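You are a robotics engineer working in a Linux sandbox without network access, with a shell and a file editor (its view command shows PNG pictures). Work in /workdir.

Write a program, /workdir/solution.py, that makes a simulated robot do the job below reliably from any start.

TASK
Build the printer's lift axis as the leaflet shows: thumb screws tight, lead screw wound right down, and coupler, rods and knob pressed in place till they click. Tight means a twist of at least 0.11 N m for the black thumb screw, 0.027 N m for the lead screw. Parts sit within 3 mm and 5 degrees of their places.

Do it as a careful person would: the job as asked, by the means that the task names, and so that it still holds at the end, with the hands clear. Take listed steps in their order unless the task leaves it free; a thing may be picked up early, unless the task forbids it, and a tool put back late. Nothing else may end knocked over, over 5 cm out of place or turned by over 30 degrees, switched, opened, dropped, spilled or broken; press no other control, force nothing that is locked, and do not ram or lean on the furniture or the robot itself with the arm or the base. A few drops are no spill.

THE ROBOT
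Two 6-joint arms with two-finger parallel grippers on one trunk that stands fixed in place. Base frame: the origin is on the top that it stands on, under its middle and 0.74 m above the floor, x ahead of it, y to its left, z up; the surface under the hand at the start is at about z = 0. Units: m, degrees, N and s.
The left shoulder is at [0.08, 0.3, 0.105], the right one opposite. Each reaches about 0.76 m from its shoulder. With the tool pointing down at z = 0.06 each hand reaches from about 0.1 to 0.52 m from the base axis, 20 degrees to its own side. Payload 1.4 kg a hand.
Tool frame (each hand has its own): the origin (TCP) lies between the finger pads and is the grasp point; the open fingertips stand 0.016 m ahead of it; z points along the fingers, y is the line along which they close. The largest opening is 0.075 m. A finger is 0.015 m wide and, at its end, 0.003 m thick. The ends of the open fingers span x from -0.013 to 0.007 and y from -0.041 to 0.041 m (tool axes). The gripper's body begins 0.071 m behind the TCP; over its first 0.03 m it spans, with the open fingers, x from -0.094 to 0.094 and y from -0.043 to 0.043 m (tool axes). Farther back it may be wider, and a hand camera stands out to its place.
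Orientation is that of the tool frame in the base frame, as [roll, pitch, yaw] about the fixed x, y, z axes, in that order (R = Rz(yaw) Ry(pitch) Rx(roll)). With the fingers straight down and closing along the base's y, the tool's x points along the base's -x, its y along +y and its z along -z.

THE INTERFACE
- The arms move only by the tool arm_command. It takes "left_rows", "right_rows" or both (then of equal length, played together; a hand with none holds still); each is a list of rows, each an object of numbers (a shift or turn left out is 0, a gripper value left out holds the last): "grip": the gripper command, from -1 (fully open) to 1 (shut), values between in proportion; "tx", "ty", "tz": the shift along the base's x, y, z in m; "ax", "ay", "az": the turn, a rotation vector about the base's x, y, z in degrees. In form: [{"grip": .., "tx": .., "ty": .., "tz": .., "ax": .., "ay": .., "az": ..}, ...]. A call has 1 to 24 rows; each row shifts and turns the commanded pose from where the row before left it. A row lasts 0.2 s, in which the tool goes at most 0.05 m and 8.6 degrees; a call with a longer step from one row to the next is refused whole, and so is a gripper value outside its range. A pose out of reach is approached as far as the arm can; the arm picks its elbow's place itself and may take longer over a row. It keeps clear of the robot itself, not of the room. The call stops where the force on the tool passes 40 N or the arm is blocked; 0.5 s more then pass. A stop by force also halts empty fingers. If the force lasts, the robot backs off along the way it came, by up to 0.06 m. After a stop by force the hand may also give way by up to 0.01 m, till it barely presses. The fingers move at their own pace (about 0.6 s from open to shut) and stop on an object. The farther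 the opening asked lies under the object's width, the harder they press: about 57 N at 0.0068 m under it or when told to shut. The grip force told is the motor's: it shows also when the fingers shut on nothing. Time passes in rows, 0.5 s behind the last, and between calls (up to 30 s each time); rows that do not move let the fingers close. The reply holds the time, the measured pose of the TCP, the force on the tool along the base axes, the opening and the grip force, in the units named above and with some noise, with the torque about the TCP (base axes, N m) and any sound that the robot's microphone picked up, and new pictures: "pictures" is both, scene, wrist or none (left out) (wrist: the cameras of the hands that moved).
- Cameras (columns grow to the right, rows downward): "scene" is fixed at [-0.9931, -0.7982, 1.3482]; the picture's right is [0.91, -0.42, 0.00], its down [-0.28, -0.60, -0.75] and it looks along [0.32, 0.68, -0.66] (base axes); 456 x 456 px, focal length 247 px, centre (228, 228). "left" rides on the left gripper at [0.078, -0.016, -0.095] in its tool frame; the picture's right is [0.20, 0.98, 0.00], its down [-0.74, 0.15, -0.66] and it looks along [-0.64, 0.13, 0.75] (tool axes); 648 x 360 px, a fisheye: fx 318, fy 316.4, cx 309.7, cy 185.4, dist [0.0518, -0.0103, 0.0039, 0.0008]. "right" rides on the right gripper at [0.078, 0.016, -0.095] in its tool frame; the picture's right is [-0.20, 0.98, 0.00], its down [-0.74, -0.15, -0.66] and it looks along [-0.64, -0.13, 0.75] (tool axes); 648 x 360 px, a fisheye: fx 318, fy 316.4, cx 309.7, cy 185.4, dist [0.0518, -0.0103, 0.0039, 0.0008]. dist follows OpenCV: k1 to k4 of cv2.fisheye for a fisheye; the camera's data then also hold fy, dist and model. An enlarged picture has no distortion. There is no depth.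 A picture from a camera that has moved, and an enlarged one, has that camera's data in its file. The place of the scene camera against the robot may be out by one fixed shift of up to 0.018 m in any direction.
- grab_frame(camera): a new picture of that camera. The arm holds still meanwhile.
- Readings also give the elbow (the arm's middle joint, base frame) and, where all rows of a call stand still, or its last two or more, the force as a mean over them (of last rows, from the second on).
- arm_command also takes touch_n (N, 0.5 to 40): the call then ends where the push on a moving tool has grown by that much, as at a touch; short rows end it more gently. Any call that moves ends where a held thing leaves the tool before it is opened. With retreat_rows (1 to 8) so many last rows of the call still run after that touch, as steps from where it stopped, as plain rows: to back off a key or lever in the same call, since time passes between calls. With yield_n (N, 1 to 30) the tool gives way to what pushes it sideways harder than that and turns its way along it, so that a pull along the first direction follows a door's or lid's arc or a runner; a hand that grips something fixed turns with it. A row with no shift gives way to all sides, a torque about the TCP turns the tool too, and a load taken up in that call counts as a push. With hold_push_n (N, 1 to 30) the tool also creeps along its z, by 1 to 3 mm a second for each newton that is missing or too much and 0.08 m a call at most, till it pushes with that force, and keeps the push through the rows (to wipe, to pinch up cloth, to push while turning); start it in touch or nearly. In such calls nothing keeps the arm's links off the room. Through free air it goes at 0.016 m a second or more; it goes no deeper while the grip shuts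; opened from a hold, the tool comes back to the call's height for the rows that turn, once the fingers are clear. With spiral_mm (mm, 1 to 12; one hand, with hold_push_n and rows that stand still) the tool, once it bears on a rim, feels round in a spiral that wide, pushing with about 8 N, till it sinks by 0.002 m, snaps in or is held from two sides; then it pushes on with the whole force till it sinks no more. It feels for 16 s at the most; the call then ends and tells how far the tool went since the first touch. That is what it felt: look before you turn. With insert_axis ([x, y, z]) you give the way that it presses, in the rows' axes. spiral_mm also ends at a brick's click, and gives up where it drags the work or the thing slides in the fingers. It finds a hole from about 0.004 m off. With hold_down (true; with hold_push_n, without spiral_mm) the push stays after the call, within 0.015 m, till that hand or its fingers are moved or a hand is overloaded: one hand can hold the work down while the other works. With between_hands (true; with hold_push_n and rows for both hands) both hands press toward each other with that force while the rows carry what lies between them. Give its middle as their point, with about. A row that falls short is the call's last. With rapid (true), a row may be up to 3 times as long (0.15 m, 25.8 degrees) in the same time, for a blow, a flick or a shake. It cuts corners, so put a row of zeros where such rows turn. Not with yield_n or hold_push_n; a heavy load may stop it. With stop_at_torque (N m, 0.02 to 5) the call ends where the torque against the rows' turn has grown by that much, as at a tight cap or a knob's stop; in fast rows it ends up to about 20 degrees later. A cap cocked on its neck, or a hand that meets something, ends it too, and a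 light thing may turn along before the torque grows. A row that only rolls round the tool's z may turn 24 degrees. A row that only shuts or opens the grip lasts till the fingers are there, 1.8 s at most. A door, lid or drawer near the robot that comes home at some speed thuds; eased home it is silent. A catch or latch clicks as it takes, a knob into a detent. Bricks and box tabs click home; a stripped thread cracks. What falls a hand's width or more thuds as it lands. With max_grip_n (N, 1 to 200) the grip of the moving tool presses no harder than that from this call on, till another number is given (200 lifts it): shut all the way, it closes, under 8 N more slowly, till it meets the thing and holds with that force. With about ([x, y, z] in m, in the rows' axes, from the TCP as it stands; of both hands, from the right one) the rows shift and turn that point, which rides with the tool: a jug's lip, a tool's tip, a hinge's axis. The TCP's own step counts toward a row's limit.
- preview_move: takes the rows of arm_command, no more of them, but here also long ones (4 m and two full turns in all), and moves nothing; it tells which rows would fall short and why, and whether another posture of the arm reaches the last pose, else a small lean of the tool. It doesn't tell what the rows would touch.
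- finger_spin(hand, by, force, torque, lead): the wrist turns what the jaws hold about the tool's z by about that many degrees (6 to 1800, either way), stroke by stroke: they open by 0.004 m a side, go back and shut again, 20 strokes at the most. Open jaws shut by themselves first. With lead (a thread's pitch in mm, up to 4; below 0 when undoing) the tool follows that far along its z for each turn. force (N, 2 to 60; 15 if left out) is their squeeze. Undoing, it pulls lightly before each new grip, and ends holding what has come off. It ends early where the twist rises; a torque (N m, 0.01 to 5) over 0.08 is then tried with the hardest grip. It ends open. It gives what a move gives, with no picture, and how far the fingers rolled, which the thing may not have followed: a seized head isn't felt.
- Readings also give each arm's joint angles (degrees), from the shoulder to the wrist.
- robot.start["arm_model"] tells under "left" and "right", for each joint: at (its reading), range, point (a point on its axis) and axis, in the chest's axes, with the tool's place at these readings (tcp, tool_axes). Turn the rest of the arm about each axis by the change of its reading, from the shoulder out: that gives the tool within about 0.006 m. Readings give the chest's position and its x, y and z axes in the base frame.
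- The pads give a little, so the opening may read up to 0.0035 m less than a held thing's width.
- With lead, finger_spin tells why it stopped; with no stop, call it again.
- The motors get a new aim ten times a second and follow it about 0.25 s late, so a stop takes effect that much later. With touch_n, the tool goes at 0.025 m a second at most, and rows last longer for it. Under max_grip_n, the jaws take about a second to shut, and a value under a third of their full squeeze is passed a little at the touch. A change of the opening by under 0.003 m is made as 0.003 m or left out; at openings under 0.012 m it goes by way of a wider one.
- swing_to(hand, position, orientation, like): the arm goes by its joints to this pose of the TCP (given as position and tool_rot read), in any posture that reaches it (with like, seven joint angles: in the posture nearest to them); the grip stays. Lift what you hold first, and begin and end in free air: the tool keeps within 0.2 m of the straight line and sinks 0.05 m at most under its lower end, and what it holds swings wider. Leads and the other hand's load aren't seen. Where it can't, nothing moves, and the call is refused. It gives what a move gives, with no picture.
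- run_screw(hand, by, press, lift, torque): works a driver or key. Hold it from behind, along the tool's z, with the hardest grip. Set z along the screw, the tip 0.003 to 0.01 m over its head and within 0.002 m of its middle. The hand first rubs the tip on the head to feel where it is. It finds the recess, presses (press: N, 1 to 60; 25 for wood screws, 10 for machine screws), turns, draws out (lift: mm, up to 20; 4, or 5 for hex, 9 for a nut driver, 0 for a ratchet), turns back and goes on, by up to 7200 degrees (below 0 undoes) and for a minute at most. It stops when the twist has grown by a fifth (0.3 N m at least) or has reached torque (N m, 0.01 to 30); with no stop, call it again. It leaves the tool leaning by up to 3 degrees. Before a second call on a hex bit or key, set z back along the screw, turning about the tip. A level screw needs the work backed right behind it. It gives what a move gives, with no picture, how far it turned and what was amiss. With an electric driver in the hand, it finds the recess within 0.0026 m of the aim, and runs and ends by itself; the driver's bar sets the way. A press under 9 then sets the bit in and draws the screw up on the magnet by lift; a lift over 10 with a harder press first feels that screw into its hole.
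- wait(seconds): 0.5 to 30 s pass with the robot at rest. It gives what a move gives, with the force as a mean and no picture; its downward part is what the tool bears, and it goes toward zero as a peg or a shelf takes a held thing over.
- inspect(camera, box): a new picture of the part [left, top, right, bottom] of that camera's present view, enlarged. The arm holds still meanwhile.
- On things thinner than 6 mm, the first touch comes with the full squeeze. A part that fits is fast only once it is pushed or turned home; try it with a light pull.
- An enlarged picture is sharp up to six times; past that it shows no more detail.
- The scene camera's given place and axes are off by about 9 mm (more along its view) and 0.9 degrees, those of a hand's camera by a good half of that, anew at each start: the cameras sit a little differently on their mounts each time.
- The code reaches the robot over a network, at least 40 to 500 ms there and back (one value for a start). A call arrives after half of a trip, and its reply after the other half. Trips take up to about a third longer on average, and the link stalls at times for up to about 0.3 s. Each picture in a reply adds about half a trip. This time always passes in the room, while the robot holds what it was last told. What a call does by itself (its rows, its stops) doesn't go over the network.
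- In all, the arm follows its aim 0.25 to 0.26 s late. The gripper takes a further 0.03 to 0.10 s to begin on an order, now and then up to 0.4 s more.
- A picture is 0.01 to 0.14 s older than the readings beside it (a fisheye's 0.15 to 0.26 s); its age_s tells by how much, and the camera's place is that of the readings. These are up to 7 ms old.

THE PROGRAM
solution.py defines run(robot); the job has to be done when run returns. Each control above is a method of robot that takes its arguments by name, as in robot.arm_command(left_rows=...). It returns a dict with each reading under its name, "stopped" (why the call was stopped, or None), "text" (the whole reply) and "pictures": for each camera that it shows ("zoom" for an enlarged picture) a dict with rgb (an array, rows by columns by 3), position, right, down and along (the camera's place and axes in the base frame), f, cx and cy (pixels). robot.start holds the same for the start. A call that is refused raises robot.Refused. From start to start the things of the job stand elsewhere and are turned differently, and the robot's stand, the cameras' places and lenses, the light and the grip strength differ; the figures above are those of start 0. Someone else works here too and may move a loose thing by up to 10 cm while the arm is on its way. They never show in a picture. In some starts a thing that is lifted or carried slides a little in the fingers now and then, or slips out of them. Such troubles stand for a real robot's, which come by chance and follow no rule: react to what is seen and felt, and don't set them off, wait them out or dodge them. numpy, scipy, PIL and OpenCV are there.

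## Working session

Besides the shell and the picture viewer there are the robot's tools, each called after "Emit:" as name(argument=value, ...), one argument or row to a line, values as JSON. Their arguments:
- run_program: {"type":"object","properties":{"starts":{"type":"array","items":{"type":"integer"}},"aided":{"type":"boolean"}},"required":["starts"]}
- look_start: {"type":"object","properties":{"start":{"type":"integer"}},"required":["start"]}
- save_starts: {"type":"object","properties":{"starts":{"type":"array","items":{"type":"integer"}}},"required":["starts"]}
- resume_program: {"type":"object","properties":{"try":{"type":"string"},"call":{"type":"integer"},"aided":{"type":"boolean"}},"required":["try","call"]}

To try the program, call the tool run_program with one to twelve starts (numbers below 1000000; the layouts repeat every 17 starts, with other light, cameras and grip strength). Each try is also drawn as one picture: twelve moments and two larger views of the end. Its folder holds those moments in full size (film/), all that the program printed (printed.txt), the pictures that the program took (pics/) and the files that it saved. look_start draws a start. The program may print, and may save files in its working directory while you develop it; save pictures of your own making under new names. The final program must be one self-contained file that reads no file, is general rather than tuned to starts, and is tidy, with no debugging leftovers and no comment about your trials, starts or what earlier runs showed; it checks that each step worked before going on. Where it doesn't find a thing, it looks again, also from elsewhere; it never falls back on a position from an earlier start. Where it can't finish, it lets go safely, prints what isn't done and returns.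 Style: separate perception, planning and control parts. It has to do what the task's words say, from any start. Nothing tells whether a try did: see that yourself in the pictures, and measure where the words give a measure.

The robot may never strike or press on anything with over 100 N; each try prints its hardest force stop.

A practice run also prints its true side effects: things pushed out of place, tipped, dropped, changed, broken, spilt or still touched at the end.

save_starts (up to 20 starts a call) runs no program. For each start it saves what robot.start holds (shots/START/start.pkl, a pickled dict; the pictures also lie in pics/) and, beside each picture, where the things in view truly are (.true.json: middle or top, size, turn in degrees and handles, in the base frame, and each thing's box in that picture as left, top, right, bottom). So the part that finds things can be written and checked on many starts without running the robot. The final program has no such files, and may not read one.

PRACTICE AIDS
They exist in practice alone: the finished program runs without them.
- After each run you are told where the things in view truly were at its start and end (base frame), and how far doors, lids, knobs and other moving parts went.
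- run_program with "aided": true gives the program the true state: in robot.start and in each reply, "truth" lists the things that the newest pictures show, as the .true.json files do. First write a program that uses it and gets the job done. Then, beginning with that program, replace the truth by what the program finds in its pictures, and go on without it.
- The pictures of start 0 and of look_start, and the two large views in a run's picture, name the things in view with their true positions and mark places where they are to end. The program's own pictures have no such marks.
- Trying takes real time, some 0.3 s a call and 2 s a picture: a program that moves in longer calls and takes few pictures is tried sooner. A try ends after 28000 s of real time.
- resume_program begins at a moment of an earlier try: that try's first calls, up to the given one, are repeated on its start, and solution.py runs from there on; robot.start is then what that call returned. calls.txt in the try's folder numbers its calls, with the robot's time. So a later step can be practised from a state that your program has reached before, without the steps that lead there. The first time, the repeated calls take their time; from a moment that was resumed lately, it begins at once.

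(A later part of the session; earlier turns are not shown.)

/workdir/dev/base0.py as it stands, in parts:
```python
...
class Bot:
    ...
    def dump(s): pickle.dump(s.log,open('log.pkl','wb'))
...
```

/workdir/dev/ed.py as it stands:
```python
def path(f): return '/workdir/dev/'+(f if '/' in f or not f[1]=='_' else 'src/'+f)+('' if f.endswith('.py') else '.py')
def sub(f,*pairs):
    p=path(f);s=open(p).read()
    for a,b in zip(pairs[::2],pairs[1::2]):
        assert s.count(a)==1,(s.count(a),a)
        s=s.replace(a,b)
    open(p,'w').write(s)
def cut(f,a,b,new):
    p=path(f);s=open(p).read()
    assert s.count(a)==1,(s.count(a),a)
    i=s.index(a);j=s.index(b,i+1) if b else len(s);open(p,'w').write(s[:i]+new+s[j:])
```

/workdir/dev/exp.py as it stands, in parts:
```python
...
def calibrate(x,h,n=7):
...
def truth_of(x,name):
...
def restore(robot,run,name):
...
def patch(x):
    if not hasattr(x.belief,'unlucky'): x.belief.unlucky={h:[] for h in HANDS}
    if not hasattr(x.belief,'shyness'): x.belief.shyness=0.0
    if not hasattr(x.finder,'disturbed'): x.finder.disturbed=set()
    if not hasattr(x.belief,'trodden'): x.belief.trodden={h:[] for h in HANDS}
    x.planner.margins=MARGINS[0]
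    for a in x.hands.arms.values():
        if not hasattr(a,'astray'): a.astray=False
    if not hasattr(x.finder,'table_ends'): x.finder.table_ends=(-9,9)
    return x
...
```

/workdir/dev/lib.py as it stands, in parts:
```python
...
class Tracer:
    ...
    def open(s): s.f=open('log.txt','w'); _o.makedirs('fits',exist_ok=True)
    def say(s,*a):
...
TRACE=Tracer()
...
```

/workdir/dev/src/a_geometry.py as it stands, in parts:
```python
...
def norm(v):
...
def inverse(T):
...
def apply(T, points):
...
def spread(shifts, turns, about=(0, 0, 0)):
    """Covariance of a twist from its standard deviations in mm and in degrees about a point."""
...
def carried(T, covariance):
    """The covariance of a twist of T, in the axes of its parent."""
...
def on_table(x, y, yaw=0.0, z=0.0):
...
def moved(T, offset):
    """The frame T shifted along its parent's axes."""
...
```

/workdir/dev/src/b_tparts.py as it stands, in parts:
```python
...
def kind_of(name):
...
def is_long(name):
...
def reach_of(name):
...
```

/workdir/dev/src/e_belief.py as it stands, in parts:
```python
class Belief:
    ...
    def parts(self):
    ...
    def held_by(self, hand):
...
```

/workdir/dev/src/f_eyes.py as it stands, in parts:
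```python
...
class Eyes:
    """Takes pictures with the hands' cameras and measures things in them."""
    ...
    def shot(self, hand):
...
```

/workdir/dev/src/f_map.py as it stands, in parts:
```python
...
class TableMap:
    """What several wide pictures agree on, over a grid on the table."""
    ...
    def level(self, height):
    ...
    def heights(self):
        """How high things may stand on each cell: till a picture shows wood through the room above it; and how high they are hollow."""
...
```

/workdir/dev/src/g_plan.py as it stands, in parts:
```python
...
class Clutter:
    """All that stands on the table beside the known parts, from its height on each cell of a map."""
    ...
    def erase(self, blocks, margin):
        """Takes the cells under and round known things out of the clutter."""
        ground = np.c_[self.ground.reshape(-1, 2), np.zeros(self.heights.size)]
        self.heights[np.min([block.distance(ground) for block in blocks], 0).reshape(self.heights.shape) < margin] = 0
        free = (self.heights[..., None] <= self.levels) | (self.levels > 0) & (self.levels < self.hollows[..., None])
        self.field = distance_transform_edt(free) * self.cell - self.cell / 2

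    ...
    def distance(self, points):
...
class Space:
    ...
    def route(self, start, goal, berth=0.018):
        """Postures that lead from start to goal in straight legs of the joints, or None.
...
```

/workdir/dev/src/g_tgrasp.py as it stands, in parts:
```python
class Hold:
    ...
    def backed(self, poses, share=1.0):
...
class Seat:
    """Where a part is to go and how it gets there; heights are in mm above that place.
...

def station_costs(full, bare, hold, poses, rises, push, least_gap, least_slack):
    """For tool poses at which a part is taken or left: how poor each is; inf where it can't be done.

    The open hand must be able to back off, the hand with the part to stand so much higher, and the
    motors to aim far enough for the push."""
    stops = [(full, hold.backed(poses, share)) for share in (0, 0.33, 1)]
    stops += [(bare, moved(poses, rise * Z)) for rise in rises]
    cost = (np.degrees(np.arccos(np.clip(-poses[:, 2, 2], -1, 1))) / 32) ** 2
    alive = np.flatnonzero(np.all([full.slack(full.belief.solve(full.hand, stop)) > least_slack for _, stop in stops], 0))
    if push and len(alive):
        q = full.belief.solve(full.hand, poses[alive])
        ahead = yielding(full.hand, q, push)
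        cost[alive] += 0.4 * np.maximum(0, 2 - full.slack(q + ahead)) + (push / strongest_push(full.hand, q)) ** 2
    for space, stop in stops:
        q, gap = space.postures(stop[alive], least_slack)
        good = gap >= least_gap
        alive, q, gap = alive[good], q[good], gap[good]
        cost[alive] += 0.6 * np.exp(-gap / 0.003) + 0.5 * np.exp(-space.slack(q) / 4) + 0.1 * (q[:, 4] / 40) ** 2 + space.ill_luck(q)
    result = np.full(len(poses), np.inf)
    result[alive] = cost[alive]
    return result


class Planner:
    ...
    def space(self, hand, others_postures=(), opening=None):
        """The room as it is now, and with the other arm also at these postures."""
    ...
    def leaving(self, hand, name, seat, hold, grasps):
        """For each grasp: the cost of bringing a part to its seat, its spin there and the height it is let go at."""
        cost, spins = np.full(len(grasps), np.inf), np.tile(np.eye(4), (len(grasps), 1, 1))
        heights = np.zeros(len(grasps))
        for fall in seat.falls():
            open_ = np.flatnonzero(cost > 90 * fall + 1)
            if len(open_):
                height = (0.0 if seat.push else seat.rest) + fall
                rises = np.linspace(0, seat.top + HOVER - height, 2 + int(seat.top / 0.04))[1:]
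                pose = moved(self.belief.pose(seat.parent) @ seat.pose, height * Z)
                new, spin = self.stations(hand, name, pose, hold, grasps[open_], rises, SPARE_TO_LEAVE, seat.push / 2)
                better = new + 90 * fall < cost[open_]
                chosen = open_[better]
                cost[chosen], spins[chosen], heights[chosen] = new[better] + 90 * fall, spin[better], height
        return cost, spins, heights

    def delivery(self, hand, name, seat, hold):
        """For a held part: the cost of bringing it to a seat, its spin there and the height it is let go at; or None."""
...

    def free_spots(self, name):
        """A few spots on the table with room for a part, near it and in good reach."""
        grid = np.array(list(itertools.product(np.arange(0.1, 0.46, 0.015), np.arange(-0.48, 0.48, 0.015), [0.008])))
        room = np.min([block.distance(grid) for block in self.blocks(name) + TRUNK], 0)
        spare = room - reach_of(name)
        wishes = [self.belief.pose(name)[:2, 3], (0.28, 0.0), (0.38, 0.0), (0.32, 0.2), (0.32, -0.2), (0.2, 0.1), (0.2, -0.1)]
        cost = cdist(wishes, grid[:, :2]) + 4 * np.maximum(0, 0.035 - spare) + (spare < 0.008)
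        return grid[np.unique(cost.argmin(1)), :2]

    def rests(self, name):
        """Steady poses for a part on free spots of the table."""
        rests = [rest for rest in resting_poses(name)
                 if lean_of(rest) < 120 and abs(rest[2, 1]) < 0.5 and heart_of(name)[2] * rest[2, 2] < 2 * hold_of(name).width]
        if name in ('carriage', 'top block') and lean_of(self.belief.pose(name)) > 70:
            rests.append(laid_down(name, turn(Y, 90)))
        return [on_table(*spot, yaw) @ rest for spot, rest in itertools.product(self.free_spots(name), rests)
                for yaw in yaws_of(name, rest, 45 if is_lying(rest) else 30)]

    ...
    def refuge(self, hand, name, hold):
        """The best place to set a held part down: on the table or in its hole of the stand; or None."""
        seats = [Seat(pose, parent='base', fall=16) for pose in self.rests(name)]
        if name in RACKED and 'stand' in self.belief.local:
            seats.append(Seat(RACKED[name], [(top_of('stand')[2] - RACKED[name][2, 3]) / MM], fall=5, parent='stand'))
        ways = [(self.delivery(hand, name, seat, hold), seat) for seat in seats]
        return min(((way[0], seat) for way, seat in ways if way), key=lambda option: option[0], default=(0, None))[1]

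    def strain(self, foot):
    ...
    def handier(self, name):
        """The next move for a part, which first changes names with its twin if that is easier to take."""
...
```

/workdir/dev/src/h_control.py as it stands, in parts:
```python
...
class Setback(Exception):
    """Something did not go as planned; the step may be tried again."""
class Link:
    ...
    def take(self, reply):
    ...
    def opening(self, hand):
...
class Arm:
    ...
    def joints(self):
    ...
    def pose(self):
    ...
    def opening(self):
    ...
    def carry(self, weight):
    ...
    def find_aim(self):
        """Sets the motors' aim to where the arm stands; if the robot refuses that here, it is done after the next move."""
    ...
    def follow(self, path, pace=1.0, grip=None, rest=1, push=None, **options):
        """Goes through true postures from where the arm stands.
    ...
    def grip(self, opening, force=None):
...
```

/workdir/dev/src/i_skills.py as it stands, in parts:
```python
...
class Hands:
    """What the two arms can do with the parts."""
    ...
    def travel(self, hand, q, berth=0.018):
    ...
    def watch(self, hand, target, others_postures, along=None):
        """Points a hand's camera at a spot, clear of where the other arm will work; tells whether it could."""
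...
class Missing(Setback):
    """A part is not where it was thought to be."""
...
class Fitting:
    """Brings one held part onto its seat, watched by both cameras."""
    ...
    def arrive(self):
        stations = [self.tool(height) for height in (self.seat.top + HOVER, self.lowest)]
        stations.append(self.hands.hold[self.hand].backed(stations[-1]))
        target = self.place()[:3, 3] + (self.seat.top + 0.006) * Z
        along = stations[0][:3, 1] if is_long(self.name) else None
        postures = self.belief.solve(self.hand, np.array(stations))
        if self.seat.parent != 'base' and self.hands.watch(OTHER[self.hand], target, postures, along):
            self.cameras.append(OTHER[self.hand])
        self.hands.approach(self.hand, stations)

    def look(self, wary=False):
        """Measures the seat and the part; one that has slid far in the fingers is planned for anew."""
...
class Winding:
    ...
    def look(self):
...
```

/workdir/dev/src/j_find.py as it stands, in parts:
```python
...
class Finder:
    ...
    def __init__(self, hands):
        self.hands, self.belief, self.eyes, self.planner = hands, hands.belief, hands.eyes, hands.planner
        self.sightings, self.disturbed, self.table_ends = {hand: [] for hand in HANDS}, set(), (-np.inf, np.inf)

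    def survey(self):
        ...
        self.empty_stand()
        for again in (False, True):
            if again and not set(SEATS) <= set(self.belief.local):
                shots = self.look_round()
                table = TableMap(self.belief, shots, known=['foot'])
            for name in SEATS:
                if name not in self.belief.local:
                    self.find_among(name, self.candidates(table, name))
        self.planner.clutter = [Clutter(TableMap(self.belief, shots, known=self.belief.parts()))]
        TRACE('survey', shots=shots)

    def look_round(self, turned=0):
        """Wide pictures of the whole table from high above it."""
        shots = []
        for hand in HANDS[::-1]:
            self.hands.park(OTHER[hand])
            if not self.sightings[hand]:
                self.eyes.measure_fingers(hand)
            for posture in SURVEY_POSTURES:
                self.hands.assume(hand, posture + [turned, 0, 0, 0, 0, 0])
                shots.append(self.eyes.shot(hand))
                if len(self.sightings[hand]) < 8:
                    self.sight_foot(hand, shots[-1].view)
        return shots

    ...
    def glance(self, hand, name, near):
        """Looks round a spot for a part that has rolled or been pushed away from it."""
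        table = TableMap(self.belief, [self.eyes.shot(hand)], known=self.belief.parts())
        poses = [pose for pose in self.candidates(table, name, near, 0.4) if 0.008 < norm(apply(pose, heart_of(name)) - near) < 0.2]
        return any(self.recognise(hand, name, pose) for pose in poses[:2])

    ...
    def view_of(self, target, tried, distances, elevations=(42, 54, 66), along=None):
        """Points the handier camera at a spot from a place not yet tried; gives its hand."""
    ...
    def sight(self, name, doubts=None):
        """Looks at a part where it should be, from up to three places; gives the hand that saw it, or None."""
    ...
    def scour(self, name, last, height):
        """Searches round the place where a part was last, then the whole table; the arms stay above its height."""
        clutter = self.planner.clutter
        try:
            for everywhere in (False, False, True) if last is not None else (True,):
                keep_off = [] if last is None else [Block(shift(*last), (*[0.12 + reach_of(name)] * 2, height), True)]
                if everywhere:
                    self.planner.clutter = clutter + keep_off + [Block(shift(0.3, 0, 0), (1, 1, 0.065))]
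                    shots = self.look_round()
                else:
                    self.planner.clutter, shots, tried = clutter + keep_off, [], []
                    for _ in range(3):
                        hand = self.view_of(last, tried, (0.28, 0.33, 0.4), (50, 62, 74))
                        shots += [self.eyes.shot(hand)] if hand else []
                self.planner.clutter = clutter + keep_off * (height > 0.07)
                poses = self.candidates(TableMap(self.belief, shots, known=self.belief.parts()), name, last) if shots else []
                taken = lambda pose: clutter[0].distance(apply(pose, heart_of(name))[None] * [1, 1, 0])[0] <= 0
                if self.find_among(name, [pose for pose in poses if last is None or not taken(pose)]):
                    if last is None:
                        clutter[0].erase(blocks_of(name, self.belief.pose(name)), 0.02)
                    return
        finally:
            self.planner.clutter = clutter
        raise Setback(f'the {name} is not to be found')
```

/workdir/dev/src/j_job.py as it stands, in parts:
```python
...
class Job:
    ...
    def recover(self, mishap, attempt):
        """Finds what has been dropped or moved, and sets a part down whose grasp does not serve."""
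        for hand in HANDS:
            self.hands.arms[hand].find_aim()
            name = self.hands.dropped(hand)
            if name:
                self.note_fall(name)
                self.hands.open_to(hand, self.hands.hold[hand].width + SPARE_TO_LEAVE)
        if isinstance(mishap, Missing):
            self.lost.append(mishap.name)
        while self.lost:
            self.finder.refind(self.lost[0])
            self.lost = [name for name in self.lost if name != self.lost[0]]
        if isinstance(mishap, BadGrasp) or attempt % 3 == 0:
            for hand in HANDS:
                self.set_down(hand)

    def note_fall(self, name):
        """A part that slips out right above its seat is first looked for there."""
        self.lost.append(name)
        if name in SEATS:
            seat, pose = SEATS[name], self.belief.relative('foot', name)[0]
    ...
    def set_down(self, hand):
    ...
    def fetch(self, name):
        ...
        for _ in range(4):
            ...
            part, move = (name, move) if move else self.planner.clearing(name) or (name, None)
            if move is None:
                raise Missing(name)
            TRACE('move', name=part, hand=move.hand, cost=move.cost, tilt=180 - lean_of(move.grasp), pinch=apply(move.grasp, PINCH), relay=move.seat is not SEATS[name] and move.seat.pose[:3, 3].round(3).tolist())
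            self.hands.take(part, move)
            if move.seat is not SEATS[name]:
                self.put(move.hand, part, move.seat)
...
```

```bash
cd /workdir/dev; cat > e1.py <<'EOF'
from ed import *
sub('g_tgrasp','''def station_costs(full, bare, hold, poses, rises, push, least_gap, least_slack):
    """For tool poses at which a part is taken or left: how poor each is; inf where it can't be done.

    The open hand must be able to back off, the hand with the part to stand so much higher, and the
    motors to aim far enough for the push."""
    stops = [(full, hold.backed(poses, share)) for share in (0, 0.33, 1)]
    stops += [(bare, moved(poses, rise * Z)) for rise in rises]
''','''def station_costs(full, bare, hold, poses, rises, push, least_gap, least_slack):
    """For tool poses at which a part is taken or left: how poor each is; inf where it can't be done.

    The open hand must be able to back off, the hand with the part to stand so much higher, and the
    motors to aim far enough for the push. With a rise of 0 the part is known to fit into the hand."""
    stops = [(full, hold.backed(poses, share)) for share in (0, 0.33, 1) if share or 0 not in rises]
    stops += [(bare, moved(poses, rise * Z)) for rise in rises]
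''',
"2 + int(seat.top / 0.04))[1:]\n","2 + int(seat.top / 0.04))\n",
'''    def free_spots(self, name):
        """A few spots on the table with room for a part, near it and in good reach."""''','''    def free_spots(self, name, reach):
        """A few spots on the table with so much room for a part, near it and in good reach."""''',
"spare = room - reach_of(name)","spare = room - reach",
"itertools.product(self.free_spots(name), rests)","itertools.product(self.free_spots(name, reach_of(name)), rests)",
'''        """The best place to set a held part down: on the table or in its hole of the stand; or None."""''',
'''        """The best place to set a held part down: on the table, in its hole of the stand, or else on end; or None."""''',
'''        ways = [(self.delivery(hand, name, seat, hold), seat) for seat in seats]
        return min(((way[0], seat) for way, seat in ways if way), key=lambda option: option[0], default=(0, None))[1]
''','''        on_end = [Seat(on_table(*spot, 0), parent='base') for spot in self.free_spots(name, 0.03) if is_long(name)]
        ways = [(self.delivery(hand, name, seat, hold), seat) for seat in seats + on_end]
        options = [(way[0] + 6 * (seat in on_end), seat) for way, seat in ways if way]
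        return min(options, key=lambda option: option[0], default=(0, None))[1]
''')
sub('i_skills',"if self.seat.parent != 'base' and self.hands.watch(OTHER[self.hand], target, postures, along):",
"if (self.seat.parent != 'base' or is_long(self.name)) and self.hands.watch(OTHER[self.hand], target, postures, along):")
sub('g_plan','''        self.heights[np.min([block.distance(ground) for block in blocks], 0).reshape(self.heights.shape) < margin] = 0
        free''','''        self.clear(np.min([block.distance(ground) for block in blocks], 0).reshape(self.heights.shape) < margin)

    def thin(self, table):
        """Takes the cells out of the clutter that a newer map shows bare, and the slivers left beside them."""
        seen, votes = table.level(0.004)
        bare = ((seen > 0.7) & (votes['wood'] > 0.5 * seen))[1::2, 1::2]
        broad = cv2.morphologyEx(((self.heights > 0) & ~bare).astype(np.uint8), cv2.MORPH_OPEN, np.ones((3, 3)))
        self.clear((broad == 0) & (cv2.dilate((bare & (self.heights > 0)).astype(np.uint8), np.ones((5, 5))) > 0))

    def clear(self, cells):
        self.heights[cells] = 0
        free''')
sub('j_find',"self.sightings, self.disturbed, self.table_ends = {hand: [] for hand in HANDS}, set(), (-np.inf, np.inf)",
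"self.sightings, self.glances = {hand: [] for hand in HANDS}, []\n        self.disturbed, self.table_ends = set(), (-np.inf, np.inf)",
'''        self.planner.clutter = [Clutter(TableMap(self.belief, shots, known=self.belief.parts()))]
        TRACE''','''        self.planner.clutter = [Clutter(TableMap(self.belief, shots, known=self.belief.parts()))]
        self.thin_clutter(self.glances)
        TRACE''',
'''    def look_round(self, turned=0):''','''    def thin_clutter(self, shots):
        """Drops what has left its place since it was mapped."""
        if shots:
            self.planner.clutter[0].thin(TableMap(self.belief, shots, known=self.belief.parts()))

    def look_over(self, spot):
        """Wide pictures of the table round a spot, from three places."""
        tried = []
        hands = (self.view_of(spot, tried, (0.28, 0.33, 0.4), (50, 62, 74)) for _ in range(3))
        return [self.eyes.shot(hand) for hand in hands if hand]

    def look_round(self, turned=0):''',
'''        table = TableMap(self.belief, [self.eyes.shot(hand)], known=self.belief.parts())
''','''        self.glances = [*self.glances[-5:], self.eyes.shot(hand)]
        table = TableMap(self.belief, self.glances[-1:], known=self.belief.parts())
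''',
'''                    self.planner.clutter, shots, tried = clutter + keep_off, [], []
                    for _ in range(3):
                        hand = self.view_of(last, tried, (0.28, 0.33, 0.4), (50, 62, 74))
                        shots += [self.eyes.shot(hand)] if hand else []
''','''                    self.planner.clutter = clutter + keep_off
                    shots = self.look_over(last)
''')
sub('j_job','''            if move is None:
                raise Missing(name)
''','''            if move is None:
                for near in (name, 'foot'):
                    self.finder.thin_clutter(self.finder.look_over(self.belief.pose(near)[:3, 3] * [1, 1, 0]))
                raise Missing(name)
''',
'''            self.set_down(hand)
        site, takes''','''            self.set_down(hand)
        if not self.finder.sight('foot'):
            raise Missing('foot')
        for hand in HANDS:
            self.finder.calibrate(hand, 8)
        site, takes''')
sub('./exp',"    x.planner.margins=MARGINS[0]\n","    x.planner.margins=MARGINS[0]\n    if not hasattr(x.finder,'glances'): x.finder.glances=[]\n")
EOF
python3 e1.py; grep -n "free_spots" src/*.py | cut -c1-120; cat > ../solution.py <<'EOF'
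import sys; sys.path.insert(0,'/workdir/dev')
from exp import *
@guarded
def run(robot):
    x=restore(robot,'047_start15','0707')
    g=Eyes.guesses
    def spy(self,hands,name,doubt):
        r=g(self,hands,name,doubt)
        b=self.link.robot;self.link.robot=None
        pickle.dump((x,[(h,v) for h,v,_ in r[0]],name,doubt,TRACE.truth),open('/tmp/held15.pkl','wb'));self.link.robot=b
        TRACE.say('TRUTH',truth_of(x,name),apply(x.belief.pose('right'),PINCH));raise KeyboardInterrupt
    Eyes.guesses=spy
    try: x.run()
    except KeyboardInterrupt: pass
EOF
```

```text
src/g_tgrasp.py:269:    def free_spots(self, name, reach):
src/g_tgrasp.py:284:        return [on_table(*spot, yaw) @ rest for spot, rest in itertools.product(self.free_spots(name
src/g_tgrasp.py:303:        on_end = [Seat(on_table(*spot, 0), parent='base') for spot in self.free_spots(name, 0.03) if
```

Emit:
resume_program(
  try="047_start15",
  call=707,
  aided=true,
)

```text
start 15: the program ran to its end; ended at 1364 s after 33 calls; force stops 0; side effects: la rod0 is still touched; picture: runs/048_start15/film.png
truly, at the start (base frame, m): axis foot middle [0.187, -0.082, 0.023], turned -114.0 degrees; lift motor middle [0.314, -0.128, 0.03], turned -39.0 degrees; motor strap middle [0.267, 0.126, 0.004], turned -77.0 degrees; brass bushing middle [0.397, -0.039, 0.012], turned -85.0 degrees; stop sleeve middle [0.388, 0.001, 0.03], turned -69.0 degrees; brass bushing middle [0.369, 0.148, 0.012], turned -170.0 degrees; lift carriage middle [0.158, -0.254, 0.01], turned -89.0 degrees; top block middle [0.292, 0.062, 0.009], turned 1.0 degrees; black thumb screw middle [0.333, -0.243, 0.009], turned 134.0 degrees; guide rod middle [0.412, -0.136, 0.09], turned 90.0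 degrees; black thumb screw middle [0.383, -0.342, 0.009], turned 155.0 degrees; guide rod middle [0.412, -0.178, 0.09], turned 90.0 degrees; shaft coupler middle [0.244, 0.206, 0.01], turned -128.0 degrees; lead screw middle [0.412, -0.22, 0.073], turned 90.0 degrees; jog knob middle [0.395, 0.239, 0.009], turned -93.0 degrees; filament drive wheel middle [0.38, 0.372, 0.009], turned 90.0 degrees
truly, at the end (base frame, m): axis foot middle [0.188, -0.08, 0.023], turned -117.0 degrees; lift motor middle [0.188, -0.08, 0.038], turned -27.0 degrees; motor strap middle [0.188, -0.08, 0.05], turned -118.0 degrees; stop sleeve middle [0.08, 0.098, 0.03], turned -170.0 degrees; brass bushing middle [0.397, -0.039, 0.012], turned -85.0 degrees; stop sleeve middle [0.388, 0.001, 0.03], turned -69.0 degrees; brass bushing middle [0.369, 0.148, 0.012], turned -170.0 degrees; lift carriage middle [0.158, -0.254, 0.01], turned -89.0 degrees; top block middle [0.292, 0.062, 0.009], turned 1.0 degrees; black thumb screw middle [0.16, -0.066, 0.053], turned -159.0 degrees; guide rod middle [0.208, -0.04, 0.117], turned 61.0 degrees; black thumb screw middle [0.215, -0.094, 0.053], turned -54.0 degrees; guide rod middle [0.412, -0.178, 0.09], turned 90.0 degrees; shaft coupler middle [0.188, -0.08, 0.069], turned 126.0 degrees; lead screw middle [0.412, -0.22, 0.073], turned 90.0 degrees; jog knob middle [0.395, 0.239, 0.009], turned -93.0 degrees
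```

```bash
cd /workdir/dev; cut -c1-250 ../runs/048_start15/log.txt | tail -22; python3 fv.py 048_start15 3 420 $(ls ../runs/048_start15/fits | grep pkl | sed 's/.pkl//' | sort -n | tail -3)
```

```text
[707 1325] STEP fit the rod 1 cpu 1 rss 122 
[707 1325] move name=rod 1 hand=right cost=1.6706 tilt=20.0 pinch=[0.    0.    0.108] relay=False
[711 1331] fit#0 right rod 1 sup 0.93 n 135 surprise 2.0  [ 0.9 -1.3  0.8  0.4 -0.1 -0.1]
[713 1333] fit#1 right rod 1 sup 0.96 n 139 surprise 1.6  [ 0.8  0.5  0.5 -0.  -0.7 -0. ]
[717 1338] gripped name=rod 1 w=0.009 miss=[ 0.1  0.6 -0.2]
[722 1348] fit#2 left foot sup 0.59 n 345 surprise 1.0  [ 0.1  0.6 -0.3 -0.  -0.   0.1]
[723 1348] fit#3 right foot sup 0.91 n 84 surprise 0.8  [ 0.1 -0.5  0.1  0.  -0.  -0. ]
[724 1348] fit#4 left rod 1 sup 0.98 n 65 surprise 0.7  [-0.6 -0.  -0.2 -0.   0.7  0. ]
[725 1348] fit#5 right rod 1 sup 0.60 n 83 surprise 0.8  [ 0.  -0.2 -0.  -0.2 -0.  -0. ]
[733 1360] enter name=rod 1 attempt=0 push=0.0 past=-0.7314 F=[0.4 1.4 5.4]
[735 1361] fit#6 left foot sup 0.64 n 341 surprise 1.3  [-0.2 -0.6  0.1 -0.1  0.  -0. ]
[736 1361] fit#7 right foot sup 0.95 n 79 surprise 0.6  [-0.   0.1 -0.   0.   0.  -0.1]
[737 1361] fit#8 left rod 1 sup 0.88 n 65 surprise 0.7  [-0.1 -0.1  0.5 -0.  -0.  -0. ]
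[738 1361] fit#9 right rod 1 sup 0.59 n 82 surprise 1.3  [-0.   0.   0.4 -0.  -0.  -0. ]
[740 1361] TRUTH ([0.208, -0.04, 0.117], 61.0, 0, 'est', [0.2167, -0.0417, 0.1175], 47.0, 0.3) [ 0.2167 -0.0417  0.1405]
```

View /tmp/a.png

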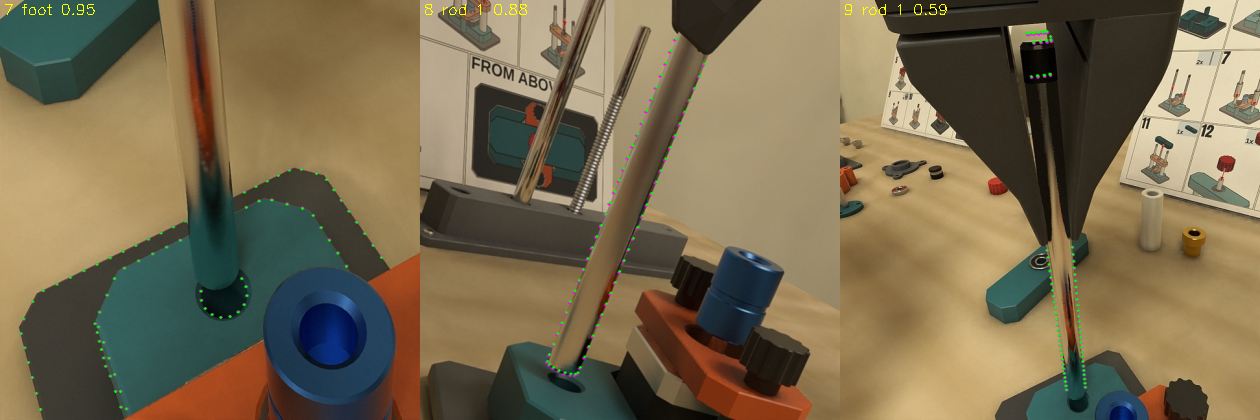

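```bash
cd /workdir/dev; cat > ../solution.py <<'EOF'
import sys; sys.path.insert(0,'/workdir/dev')
from exp import *
def slipped(robot):
    x=restore(robot,'047_start15','0707');m=x.planner.handier('rod 1');x.link.take(robot.start)
    x.belief.put('rod 1','right',inverse(m.grasp),carried(m.grasp,spread([0.5,0.3,0.5],[0.3,1,0.3],PINCH)));x.hands.hold['right']=m.hold
    x.hands.arms['right'].carry(1.0)
    for a in x.hands.arms.values(): a.find_aim()
    return x
@guarded
def run(robot):
    x=slipped(robot)
    g=Eyes.guesses
    def spy(self,hands,name,doubt):
        r=g(self,hands,name,doubt)
        b=self.link.robot;self.link.robot=None
        pickle.dump((x,[(h,v) for h,v,_ in r[0]],name,doubt,TRACE.truth),open('/tmp/held15.pkl','wb'));self.link.robot=b
        TRACE.say('TRUTH',truth_of(x,name),apply(x.belief.pose('right'),PINCH));raise KeyboardInterrupt
    Eyes.guesses=spy
    f=Fitting(x.hands,'right','rod 1',SEATS['rod 1']);f.cameras.append('left')
    try: f.look()
    except KeyboardInterrupt: pass
EOF
```

```text
(no output)
```

Emit:
resume_program(
  try="047_start15",
  call=722,
  aided=true,
)

```text
start 15: the program ran to its end; ended at 1353 s after 6 calls; force stops 0; side effects: la rod0 is still touched; picture: runs/049_start15/film.png
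truly, at the start (base frame, m): axis foot middle [0.187, -0.082, 0.023], turned -114.0 degrees; lift motor middle [0.314, -0.128, 0.03], turned -39.0 degrees; motor strap middle [0.267, 0.126, 0.004], turned -77.0 degrees; brass bushing middle [0.397, -0.039, 0.012], turned -85.0 degrees; stop sleeve middle [0.388, 0.001, 0.03], turned -69.0 degrees; brass bushing middle [0.369, 0.148, 0.012], turned -170.0 degrees; lift carriage middle [0.158, -0.254, 0.01], turned -89.0 degrees; top block middle [0.292, 0.062, 0.009], turned 1.0 degrees; black thumb screw middle [0.333, -0.243, 0.009], turned 134.0 degrees; guide rod middle [0.412, -0.136, 0.09], turned 90.0 degrees; black thumb screw middle [0.383, -0.342, 0.009], turned 155.0 degrees; guide rod middle [0.412, -0.178, 0.09], turned 90.0 degrees; shaft coupler middle [0.244, 0.206, 0.01], turned -128.0 degrees; lead screw middle [0.412, -0.22, 0.073], turned 90.0 degrees; jog knob middle [0.395, 0.239, 0.009], turned -93.0 degrees; filament drive wheel middle [0.38, 0.372, 0.009], turned 90.0 degrees
truly, at the end (base frame, m): axis foot middle [0.188, -0.08, 0.023], turned -117.0 degrees; lift motor middle [0.188, -0.08, 0.038], turned -27.0 degrees; motor strap middle [0.188, -0.08, 0.05], turned -118.0 degrees; stop sleeve middle [0.08, 0.098, 0.03], turned -170.0 degrees; brass bushing middle [0.397, -0.039, 0.012], turned -85.0 degrees; stop sleeve middle [0.388, 0.001, 0.03], turned -69.0 degrees; brass bushing middle [0.369, 0.148, 0.012], turned -170.0 degrees; lift carriage middle [0.158, -0.254, 0.01], turned -89.0 degrees; top block middle [0.292, 0.062, 0.009], turned 1.0 degrees; black thumb screw middle [0.16, -0.066, 0.053], turned -159.0 degrees; guide rod middle [0.207, -0.042, 0.13], turned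 62.0 degrees; black thumb screw middle [0.215, -0.094, 0.053], turned -54.0 degrees; guide rod middle [0.412, -0.178, 0.09], turned 90.0 degrees; shaft coupler middle [0.188, -0.08, 0.069], turned 126.0 degrees; lead screw middle [0.412, -0.22, 0.073], turned 90.0 degrees; jog knob middle [0.395, 0.239, 0.009], turned -93.0 degrees
```

```bash
cd /workdir/dev; cut -c1-250 ../runs/049_start15/log.txt | tail -12; sed -n 150,266p src/d_edges.py
```

```text
[710 1351] fit#0 left foot sup 0.62 n 345 surprise 1.0  [ 0.2  0.3 -0.1 -0.1  0.   0.1]
[711 1351] fit#1 right foot sup 0.92 n 85 surprise 1.2  [ 0.1 -0.7  0.2 -0.  -0.1  0. ]
[712 1351] fit#2 left rod 1 sup 0.98 n 65 surprise 0.9  [-1.2 -0.3  0.6 -0.1  0.8  0. ]
[713 1351] fit#3 right rod 1 sup 0.84 n 82 surprise 1.4  [ 0.  -0.1 -0.5 -0.1  0.  -0. ]
    log = np.log(rgb + 25)
    slope = np.sqrt(((log[:, 4:-2] - log[:, 2:-4]) ** 2).mean(-1))
    tones = view.tones(rgb)
    before, after = tones[:, :-6], tones[:, 6:]
    gate = np.ones(slope.shape, np.float32)
    for own, other, inner, outer in ((outline.before, outline.after, before, after),
                                     (outline.after, outline.before, after, before)):
        for colour in set(own) - {'', 'hole'}:
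            rows = own == colour
            gate[rows] *= 0.04 + 0.96 * likeness(colour, inner[rows], at_rim=True)
            rows = rows & (other != colour) & (other != 'hole')
            contrast = inner[rows] - outer[rows]
            if colour in VIVID:
                gate[rows] *= 1 - 0.9 * likeness(colour, outer[rows])
            elif colour in ('dark', 'slate'):
                plain = ~np.isin(other[rows], (*VIVID, 'dark'))[:, None]
                gate[rows] *= np.where(plain, 0.03 + 0.97 * step(-0.1 - contrast[..., 2], 0.1), 1)
            elif colour in ('white', 'alloy'):
                bare = (other[rows] == '')[:, None]
                gate[rows] *= np.where(bare, 0.25 + 0.75 * step(contrast[..., 1] - 0.03, 0.04), 1)
    peak = np.zeros(slope.shape, bool)
    peak[:, 1:-1] = (slope[:, 1:-1] >= slope[:, :-2]) & (slope[:, 1:-1] > slope[:, 2:])
    bend = np.ones_like(slope)
    bend[:, 1:-1] = np.maximum(2 * slope[:, 1:-1] - slope[:, :-2] - slope[:, 2:], 1e-6)
    places = np.tile(offsets[3:-3], (len(slope), 1))
    places[:, 1:-1] += pitch * np.clip((slope[:, 2:] - slope[:, :-2]) / (2 * bend[:, 1:-1]), -0.5, 0.5)
    score = peak * gate * slope ** 2 / (slope ** 2 + 0.06 ** 2) * np.minimum(1, 0.5 + 2 * slope)
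    return places, score * view.holds(lines[:, 3:-3], 1), pitch


def edge_motion(view, outline, T):
    """Pixels and normals of the samples, and how a twist of the part and a swelling of its outline move them along these."""
    P = apply(T, outline.points)
    pixels = view.project(P)
    gradient = np.stack([(view.project(P + 1e-5 * e) - pixels) / 1e-5 for e in np.eye(3)], -1)
    across = unit(np.cross(P, outline.tangents @ T[:3, :3].T))
    direction = np.einsum('nij,nj->ni', gradient, outline.tangents @ T[:3, :3].T)
    normals = unit(direction[:, ::-1] * [-1, 1])
    normals *= np.sign(np.einsum('ni,nij,nj->n', normals, gradient, across))[:, None]
    g = np.einsum('ni,nij->nj', normals, gradient) @ T[:3, :3]
    usable = view.holds(pixels) & (P[:, 2] > 0.02) & (np.linalg.norm(direction, axis=1) * P[:, 2] > 0.15 * view.focal[0])
    return pixels, normals, np.c_[g, np.cross(outline.points, g), outline.outside * np.linalg.norm(g, axis=1)], usable


class Fit:
    """A part's pose in the camera, the information on its twist, and the share of edges found."""

    def __init__(self, pose, information, support, samples):
        self.pose, self.information, self.support, self.samples = pose, information, support, samples

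    def merit(self):
        return self.support * self.samples / (self.samples + 15)


def fit_edges(view, outline_at, guess, covariance, roughness=0.2 * MM):
    """Moves a model from its guessed pose until its edges lie on those of the picture."""
    T, rng, covariance = guess, np.random.default_rng(0), np.pad(covariance, (0, 1))
    covariance[6, 6] = (0.6 * roughness) ** 2
    prior = np.linalg.inv(covariance)
    failed = Fit(guess, np.zeros((6, 6)), 0.0, 0)
    reach = None
    for _ in range(6):
        outline = outline_at(T)
        pixels, normals, J, usable = edge_motion(view, outline, T)
        if usable.sum() < 12:
            return failed
        outline, pixels, normals, J = outline.select(usable), pixels[usable], normals[usable], J[usable]
        scale = view.focal[0] / norm(apply(T, outline.points.mean(0)))
        fine = max(0.6, roughness * scale)
        first = reach is None
        if first:
            reach = float(np.clip(2.5 * np.sqrt(((J @ covariance) * J).sum(1)).mean(), 5 * fine, 150))
        last = not first and reach <= 5 * fine
        places, score, pitch = edge_scores(view, outline, pixels, normals, reach)
        offset = np.r_[to_twist(inverse(guess) @ T), 0.0]
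        blur = max(fine, reach / 10)
        starts = [np.zeros(7)]
        if first:
            starts += best_twists(places, score, pitch, outline.weight, J, covariance, blur, rng)
        results = [settle(places, score, outline.weight, J, prior, offset, d,
                          (2 * blur, blur, blur, max(fine, blur / 2)), fine) for d in starts]
        d, _, information, support = max(results, key=lambda r: r[1])
        T = T @ from_twist(d)
        if last:
            break
        reach = max(5 * fine, reach / 3)
    information -= np.outer(information[6], information[6]) / (information[6, 6] + prior[6, 6])
    return Fit(T, information[:6, :6], support, len(J))


def best_twists(places, score, pitch, weight, J, covariance, blur, rng):
    """The most promising of many random twists."""
    width = 2 * int(1.2 * blur / pitch) + 1
    field = cv2.blur(cv2.dilate(score.astype(np.float32), np.ones((1, width))), (width, 1))
    field[:, [0, -1]] = 0
    rows = np.arange(len(J))[::max(1, len(J) // 150)]
    draws = rng.standard_normal((3000, 7))
    twists = draws @ np.linalg.cholesky(covariance).T
    columns = np.clip(np.rint(twists @ J[rows].T / pitch).astype(int) + score.shape[1] // 2, 0, score.shape[1] - 1)
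    merit = field[rows, columns] @ weight[rows] / weight[rows].sum() - 0.002 * (draws ** 2).sum(1)
    return list(twists[np.argsort(-merit)[:8]])


def settle(places, score, weight, J, prior, offset, d, widths, fine):
    """Alternates between choosing an edge for each sample and solving for the twist."""
    rows = np.arange(len(J))
    share = min(1.0, 14 / weight.sum())
    for width in (*widths, widths[-1]):
        pull = score * np.exp(-0.5 * ((places - (J @ d)[:, None]) / width) ** 2)
        best = pull.argmax(1)
        strength = pull[rows, best]
        w = weight * strength / (strength + 0.15) * share / (0.6 * fine) ** 2
        information = J.T @ (J * w[:, None])
        d = np.linalg.solve(information + prior, J.T @ (w * places[rows, best]) - prior @ offset)
    merit = strength @ weight / weight.sum() - 0.002 * (d + offset) @ prior @ (d + offset)
    hit = (score * (np.abs(places - (J @ d)[:, None]) < 2 * fine)).max(1) > 0.12
    return d, merit, information, float(hit @ weight / weight.sum())
```

```bash
cd /workdir/dev; cat >> exp.py <<'EOF'
def dropping(seed,share=1.0,kinds=None,at=None):
    """dev: loosen the grip for a moment during a carry, once for each part"""
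    rng=np.random.default_rng(seed);travel=Hands.travel;done=set()
    def bad(self,hand,q,berth=0.018):
        name=self.belief.held_by(hand);arm=self.arms[hand]
        if name and name!='foot' and name not in done and (kinds is None or kind_of(name) in kinds):
            done.add(name);route=self.planner.space(hand).route(arm.joints(),q,berth)
            if rng.uniform()<share and route is not None:
                P=np.vstack([arm.joints(),route]);L=np.r_[0,np.cumsum(np.linalg.norm(np.diff(P,axis=0)*JOINT_SWEEP,axis=1))];s=L[-1]*(at or rng.uniform(0.1,0.95))
                k=np.searchsorted(L,s);mid=np.array([np.interp(s,L,j) for j in P.T])
                for p in [*P[1:k],mid]: arm.follow([p],0.6,rest=0)
                TRACE.say('FAKE DROP',name,'from',self.belief.pose(name)[:3,3].round(3),'foot',self.belief.pose('foot')[:2,3].round(3))
                arm.grip(self.hold[hand].width+0.004,200);arm.grip(0.0,200)
                if arm.opening()<0.5*self.hold[hand].width: raise Setback('left the tool')
                for p in P[k:]: arm.follow([p],0.6,rest=0)
                return
        travel(self,hand,q,berth)
    Hands.travel=bad
EOF
cat > ../solution.py <<'EOF'
import sys; sys.path.insert(0,'/workdir/dev')
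from exp import *
@guarded
def run(robot):
    x=restore(robot,'047_start15','0707');dropping(0,1,['rod'],0.6)
    g=Eyes.guesses
    def spy(self,hands,name,doubt):
        r=g(self,hands,name,doubt)
        b=self.link.robot;self.link.robot=None
        pickle.dump((x,[(h,v) for h,v,_ in r[0]],name,doubt,TRACE.truth),open('/tmp/held15.pkl','wb'));self.link.robot=b
        TRACE.say('TRUTH',truth_of(x,name),apply(x.belief.pose('right'),PINCH));raise KeyboardInterrupt
    Eyes.guesses=spy
    try: x.run()
    except KeyboardInterrupt: pass
EOF
```

```text
(no output)
```

Emit:
resume_program(
  try="047_start15",
  call=707,
  aided=true,
)

```text
start 15: the program ran to its end; ended at 1423 s after 59 calls; force stops 0; side effects: la rod0 is still touched; picture: runs/050_start15/film.png
truly, at the start (base frame, m): axis foot middle [0.187, -0.082, 0.023], turned -114.0 degrees; lift motor middle [0.314, -0.128, 0.03], turned -39.0 degrees; motor strap middle [0.267, 0.126, 0.004], turned -77.0 degrees; brass bushing middle [0.397, -0.039, 0.012], turned -85.0 degrees; stop sleeve middle [0.388, 0.001, 0.03], turned -69.0 degrees; brass bushing middle [0.369, 0.148, 0.012], turned -170.0 degrees; lift carriage middle [0.158, -0.254, 0.01], turned -89.0 degrees; top block middle [0.292, 0.062, 0.009], turned 1.0 degrees; black thumb screw middle [0.333, -0.243, 0.009], turned 134.0 degrees; guide rod middle [0.412, -0.136, 0.09], turned 90.0 degrees; black thumb screw middle [0.383, -0.342, 0.009], turned 155.0 degrees; guide rod middle [0.412, -0.178, 0.09], turned 90.0 degrees; shaft coupler middle [0.244, 0.206, 0.01], turned -128.0 degrees; lead screw middle [0.412, -0.22, 0.073], turned 90.0 degrees; jog knob middle [0.395, 0.239, 0.009],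 turned -93.0 degrees; filament drive wheel middle [0.38, 0.372, 0.009], turned 90.0 degrees
truly, at the end (base frame, m): axis foot middle [0.188, -0.08, 0.023], turned -117.0 degrees; lift motor middle [0.188, -0.08, 0.038], turned -27.0 degrees; motor strap middle [0.188, -0.08, 0.05], turned -118.0 degrees; stop sleeve middle [0.08, 0.098, 0.03], turned -170.0 degrees; brass bushing middle [0.4, -0.043, 0.012], turned -82.0 degrees; stop sleeve middle [0.418, -0.03, 0.03], turned -70.0 degrees; lift carriage middle [0.158, -0.254, 0.01], turned -89.0 degrees; top block middle [0.29, 0.064, 0.009], turned 5.0 degrees; black thumb screw middle [0.16, -0.066, 0.053], turned -159.0 degrees; guide rod middle [0.21, -0.044, 0.131], turned -174.0 degrees; black thumb screw middle [0.215, -0.094, 0.053], turned -54.0 degrees; guide rod middle [0.412, -0.178, 0.09], turned 90.0 degrees; lead screw middle [0.412, -0.22, 0.073], turned 90.0 degrees; jog knob middle [0.395, 0.239, 0.009], turned -93.0 degrees; output bearing middle [0.317, 0.372, 0.004], turned 90.0 degrees; leaflet middle [0.58, -0.116, 0.133], turned -92.0 degrees
```

```bash
cd /workdir/dev; cut -c1-250 ../runs/050_start15/log.txt | tail -22
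```

```text
[707 1325] STEP fit the rod 1 cpu 1 rss 123 
[707 1325] move name=rod 1 hand=right cost=1.6706 tilt=20.0 pinch=[0.    0.    0.108] relay=False
[711 1331] fit#0 right rod 1 sup 0.95 n 135 surprise 2.2  [ 0.9 -1.4  0.9  0.3 -0.1 -0.1]
[713 1333] fit#1 right rod 1 sup 0.95 n 139 surprise 1.3  [ 0.6  0.4  0.1 -0.  -0.7 -0. ]
[718 1339] gripped name=rod 1 w=0.009 miss=[0.9 0.3 0.9]
[722 1349] FAKE DROP rod 1 from [ 0.297 -0.071  0.049] foot [ 0.196 -0.081]
[724 1351] MISHAP Setback left the tool ['fit', 'put', 'arrive', 'approach', 'bad']
[738 1379] identify name=rod 1 merits=[(0.56, 90, -140), (0.47, 90, -138), (0.46, 90, 42), (0.33, 90, 45)]
[738 1379] fit#2 right rod 1 sup 0.71 n 121 surprise 2.2  [ 3.9 -2.   3.5 -1.  -2.4 -0. ]
[738 1379] move name=rod 1 hand=right cost=7.4401 tilt=44.0 pinch=[0.0035 0.     0.1286] relay=False
[742 1386] fit#3 right rod 1 sup 0.62 n 115 surprise 1.4  [ 0.4  1.4 -1.2  1.4 -0.2  0. ]
[744 1388] fit#4 right rod 1 sup 0.56 n 97 surprise 1.8  [ 0.2  0.1 -0.4  0.1 -0.4 -0. ]
[753 1399] SETTLE [[1.5, -0.1, 1.4], [1.1, 0.5, 1.7], [1.3, 0.6, 1.8], [0.9, 0.6, 1.5], [1.1, 0.3, 1.3], [1.1, 0.1, 1.5], [0.9, 0.3, 1.5], [1.1, 0.6, 1.6], [1.0, 0.1, 1.4]] dq [-0.07 -0.14  0.02 -0.22 -0.04 -0.11] q [ 34.  12. 128.   2.  -6.  -3.] F 
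[754 1401] gripped name=rod 1 w=0.009 miss=[ 1.2 -0.5  1.3]
[761 1421] fit#5 left foot sup 0.81 n 250 surprise 1.4  [-1.   0.9  0.4  0.1  0.1  0. ]
[762 1421] fit#6 right foot sup 1.00 n 78 surprise 1.7  [-1.1  0.6 -0.4 -0.   0.1  0.1]
[763 1421] fit#7 left rod 1 sup 0.58 n 143 surprise 0.9  [ 3.1  0.1  0.2 -0.  -1.2 -0. ]
[764 1421] fit#8 right rod 1 sup 0.50 n 59 surprise 0.9  [-0.2  0.1 -0.2 -0.  -0.1 -0. ]
[766 1421] TRUTH ([0.21, -0.044, 0.131], -174.0, 178, 'est', [0.2162, -0.0448, 0.126], -73.4, 0.8) [ 0.2179 -0.049   0.1691]
```

```bash
cd /workdir/dev; sed -n 1,58p src/b_tparts.py | grep -n -i -A2 "rod\|lead\|THREAD\|RIPPLE"; python3 fv.py 050_start15 3 420 2 3 4 7 8 -n
```

```text
7:POST_Y, ROD_X = 31.0, 42.0
8:RIPPLE, THREAD_END = 2 * MM, 94.5 * MM
9-SHAPES = {
10-    'foot': [Solid(octagon(150, 86, 6), 2, 8, 'dark', bevel=0.7),
--
12:                   holes=[octagon(42.7, 42.7, 3.5), disc(10.1, ROD_X), disc(10.1, -ROD_X)]),
13-             *(Solid(disc(14, 0, y), 8, 45.4, 'teal', holes=[disc(5.6, 0, y)], bevel=0.7) for y in (POST_Y, -POST_Y))],
14-    'motor': [Solid(octagon(42, 42, 4), 0, 8.5, 'alloy'), Solid(octagon(41.8, 41.8, 6), 8.5, 29.6, 'dark'),
--
22:    'rod': [Solid(disc(10), 0, 159, 'steel', bevel=0.1), Solid(disc(10.05), 159, 167.8, 'dark', bevel=0.1),
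23-            Solid(disc(9.95), 167.8, 168.8, 'steel', bevel=0.1), Solid(disc(7.6), 168.8, 170, 'steel', bevel=0.1)],
24-    'sleeve': [Solid(disc(20), 0, 60, 'white', holes=[disc(11.8)], under=[disc(11.8)])],
25:    'carriage': [bar('orange', 0, 16, [disc(14.9, ROD_X), disc(14.9, -ROD_X)]),
26-                 Solid(disc(21.5), 16, 20.2, 'gold', holes=[disc(10.3)])],
27-    'bushing': [Solid(disc(14.8), 0, 15, 'gold'), Solid(disc(21), 15, 24, 'gold', holes=[disc(11.7)])],
28:    'lead screw': [Solid(disc(8), 0, 135, 'steel')],
29-    'top block': [bar('teal', 0, 18), Solid(disc(22), 18, 19, 'steel', holes=[disc(8.5)])],
30-    'knob': [Solid(disc(25.2), 0, 17, 'red', under=[disc(9)])],
--
56:    return np.array(list(itertools.product(*np.array(bounds(solids)).T)))
57-
58-
```

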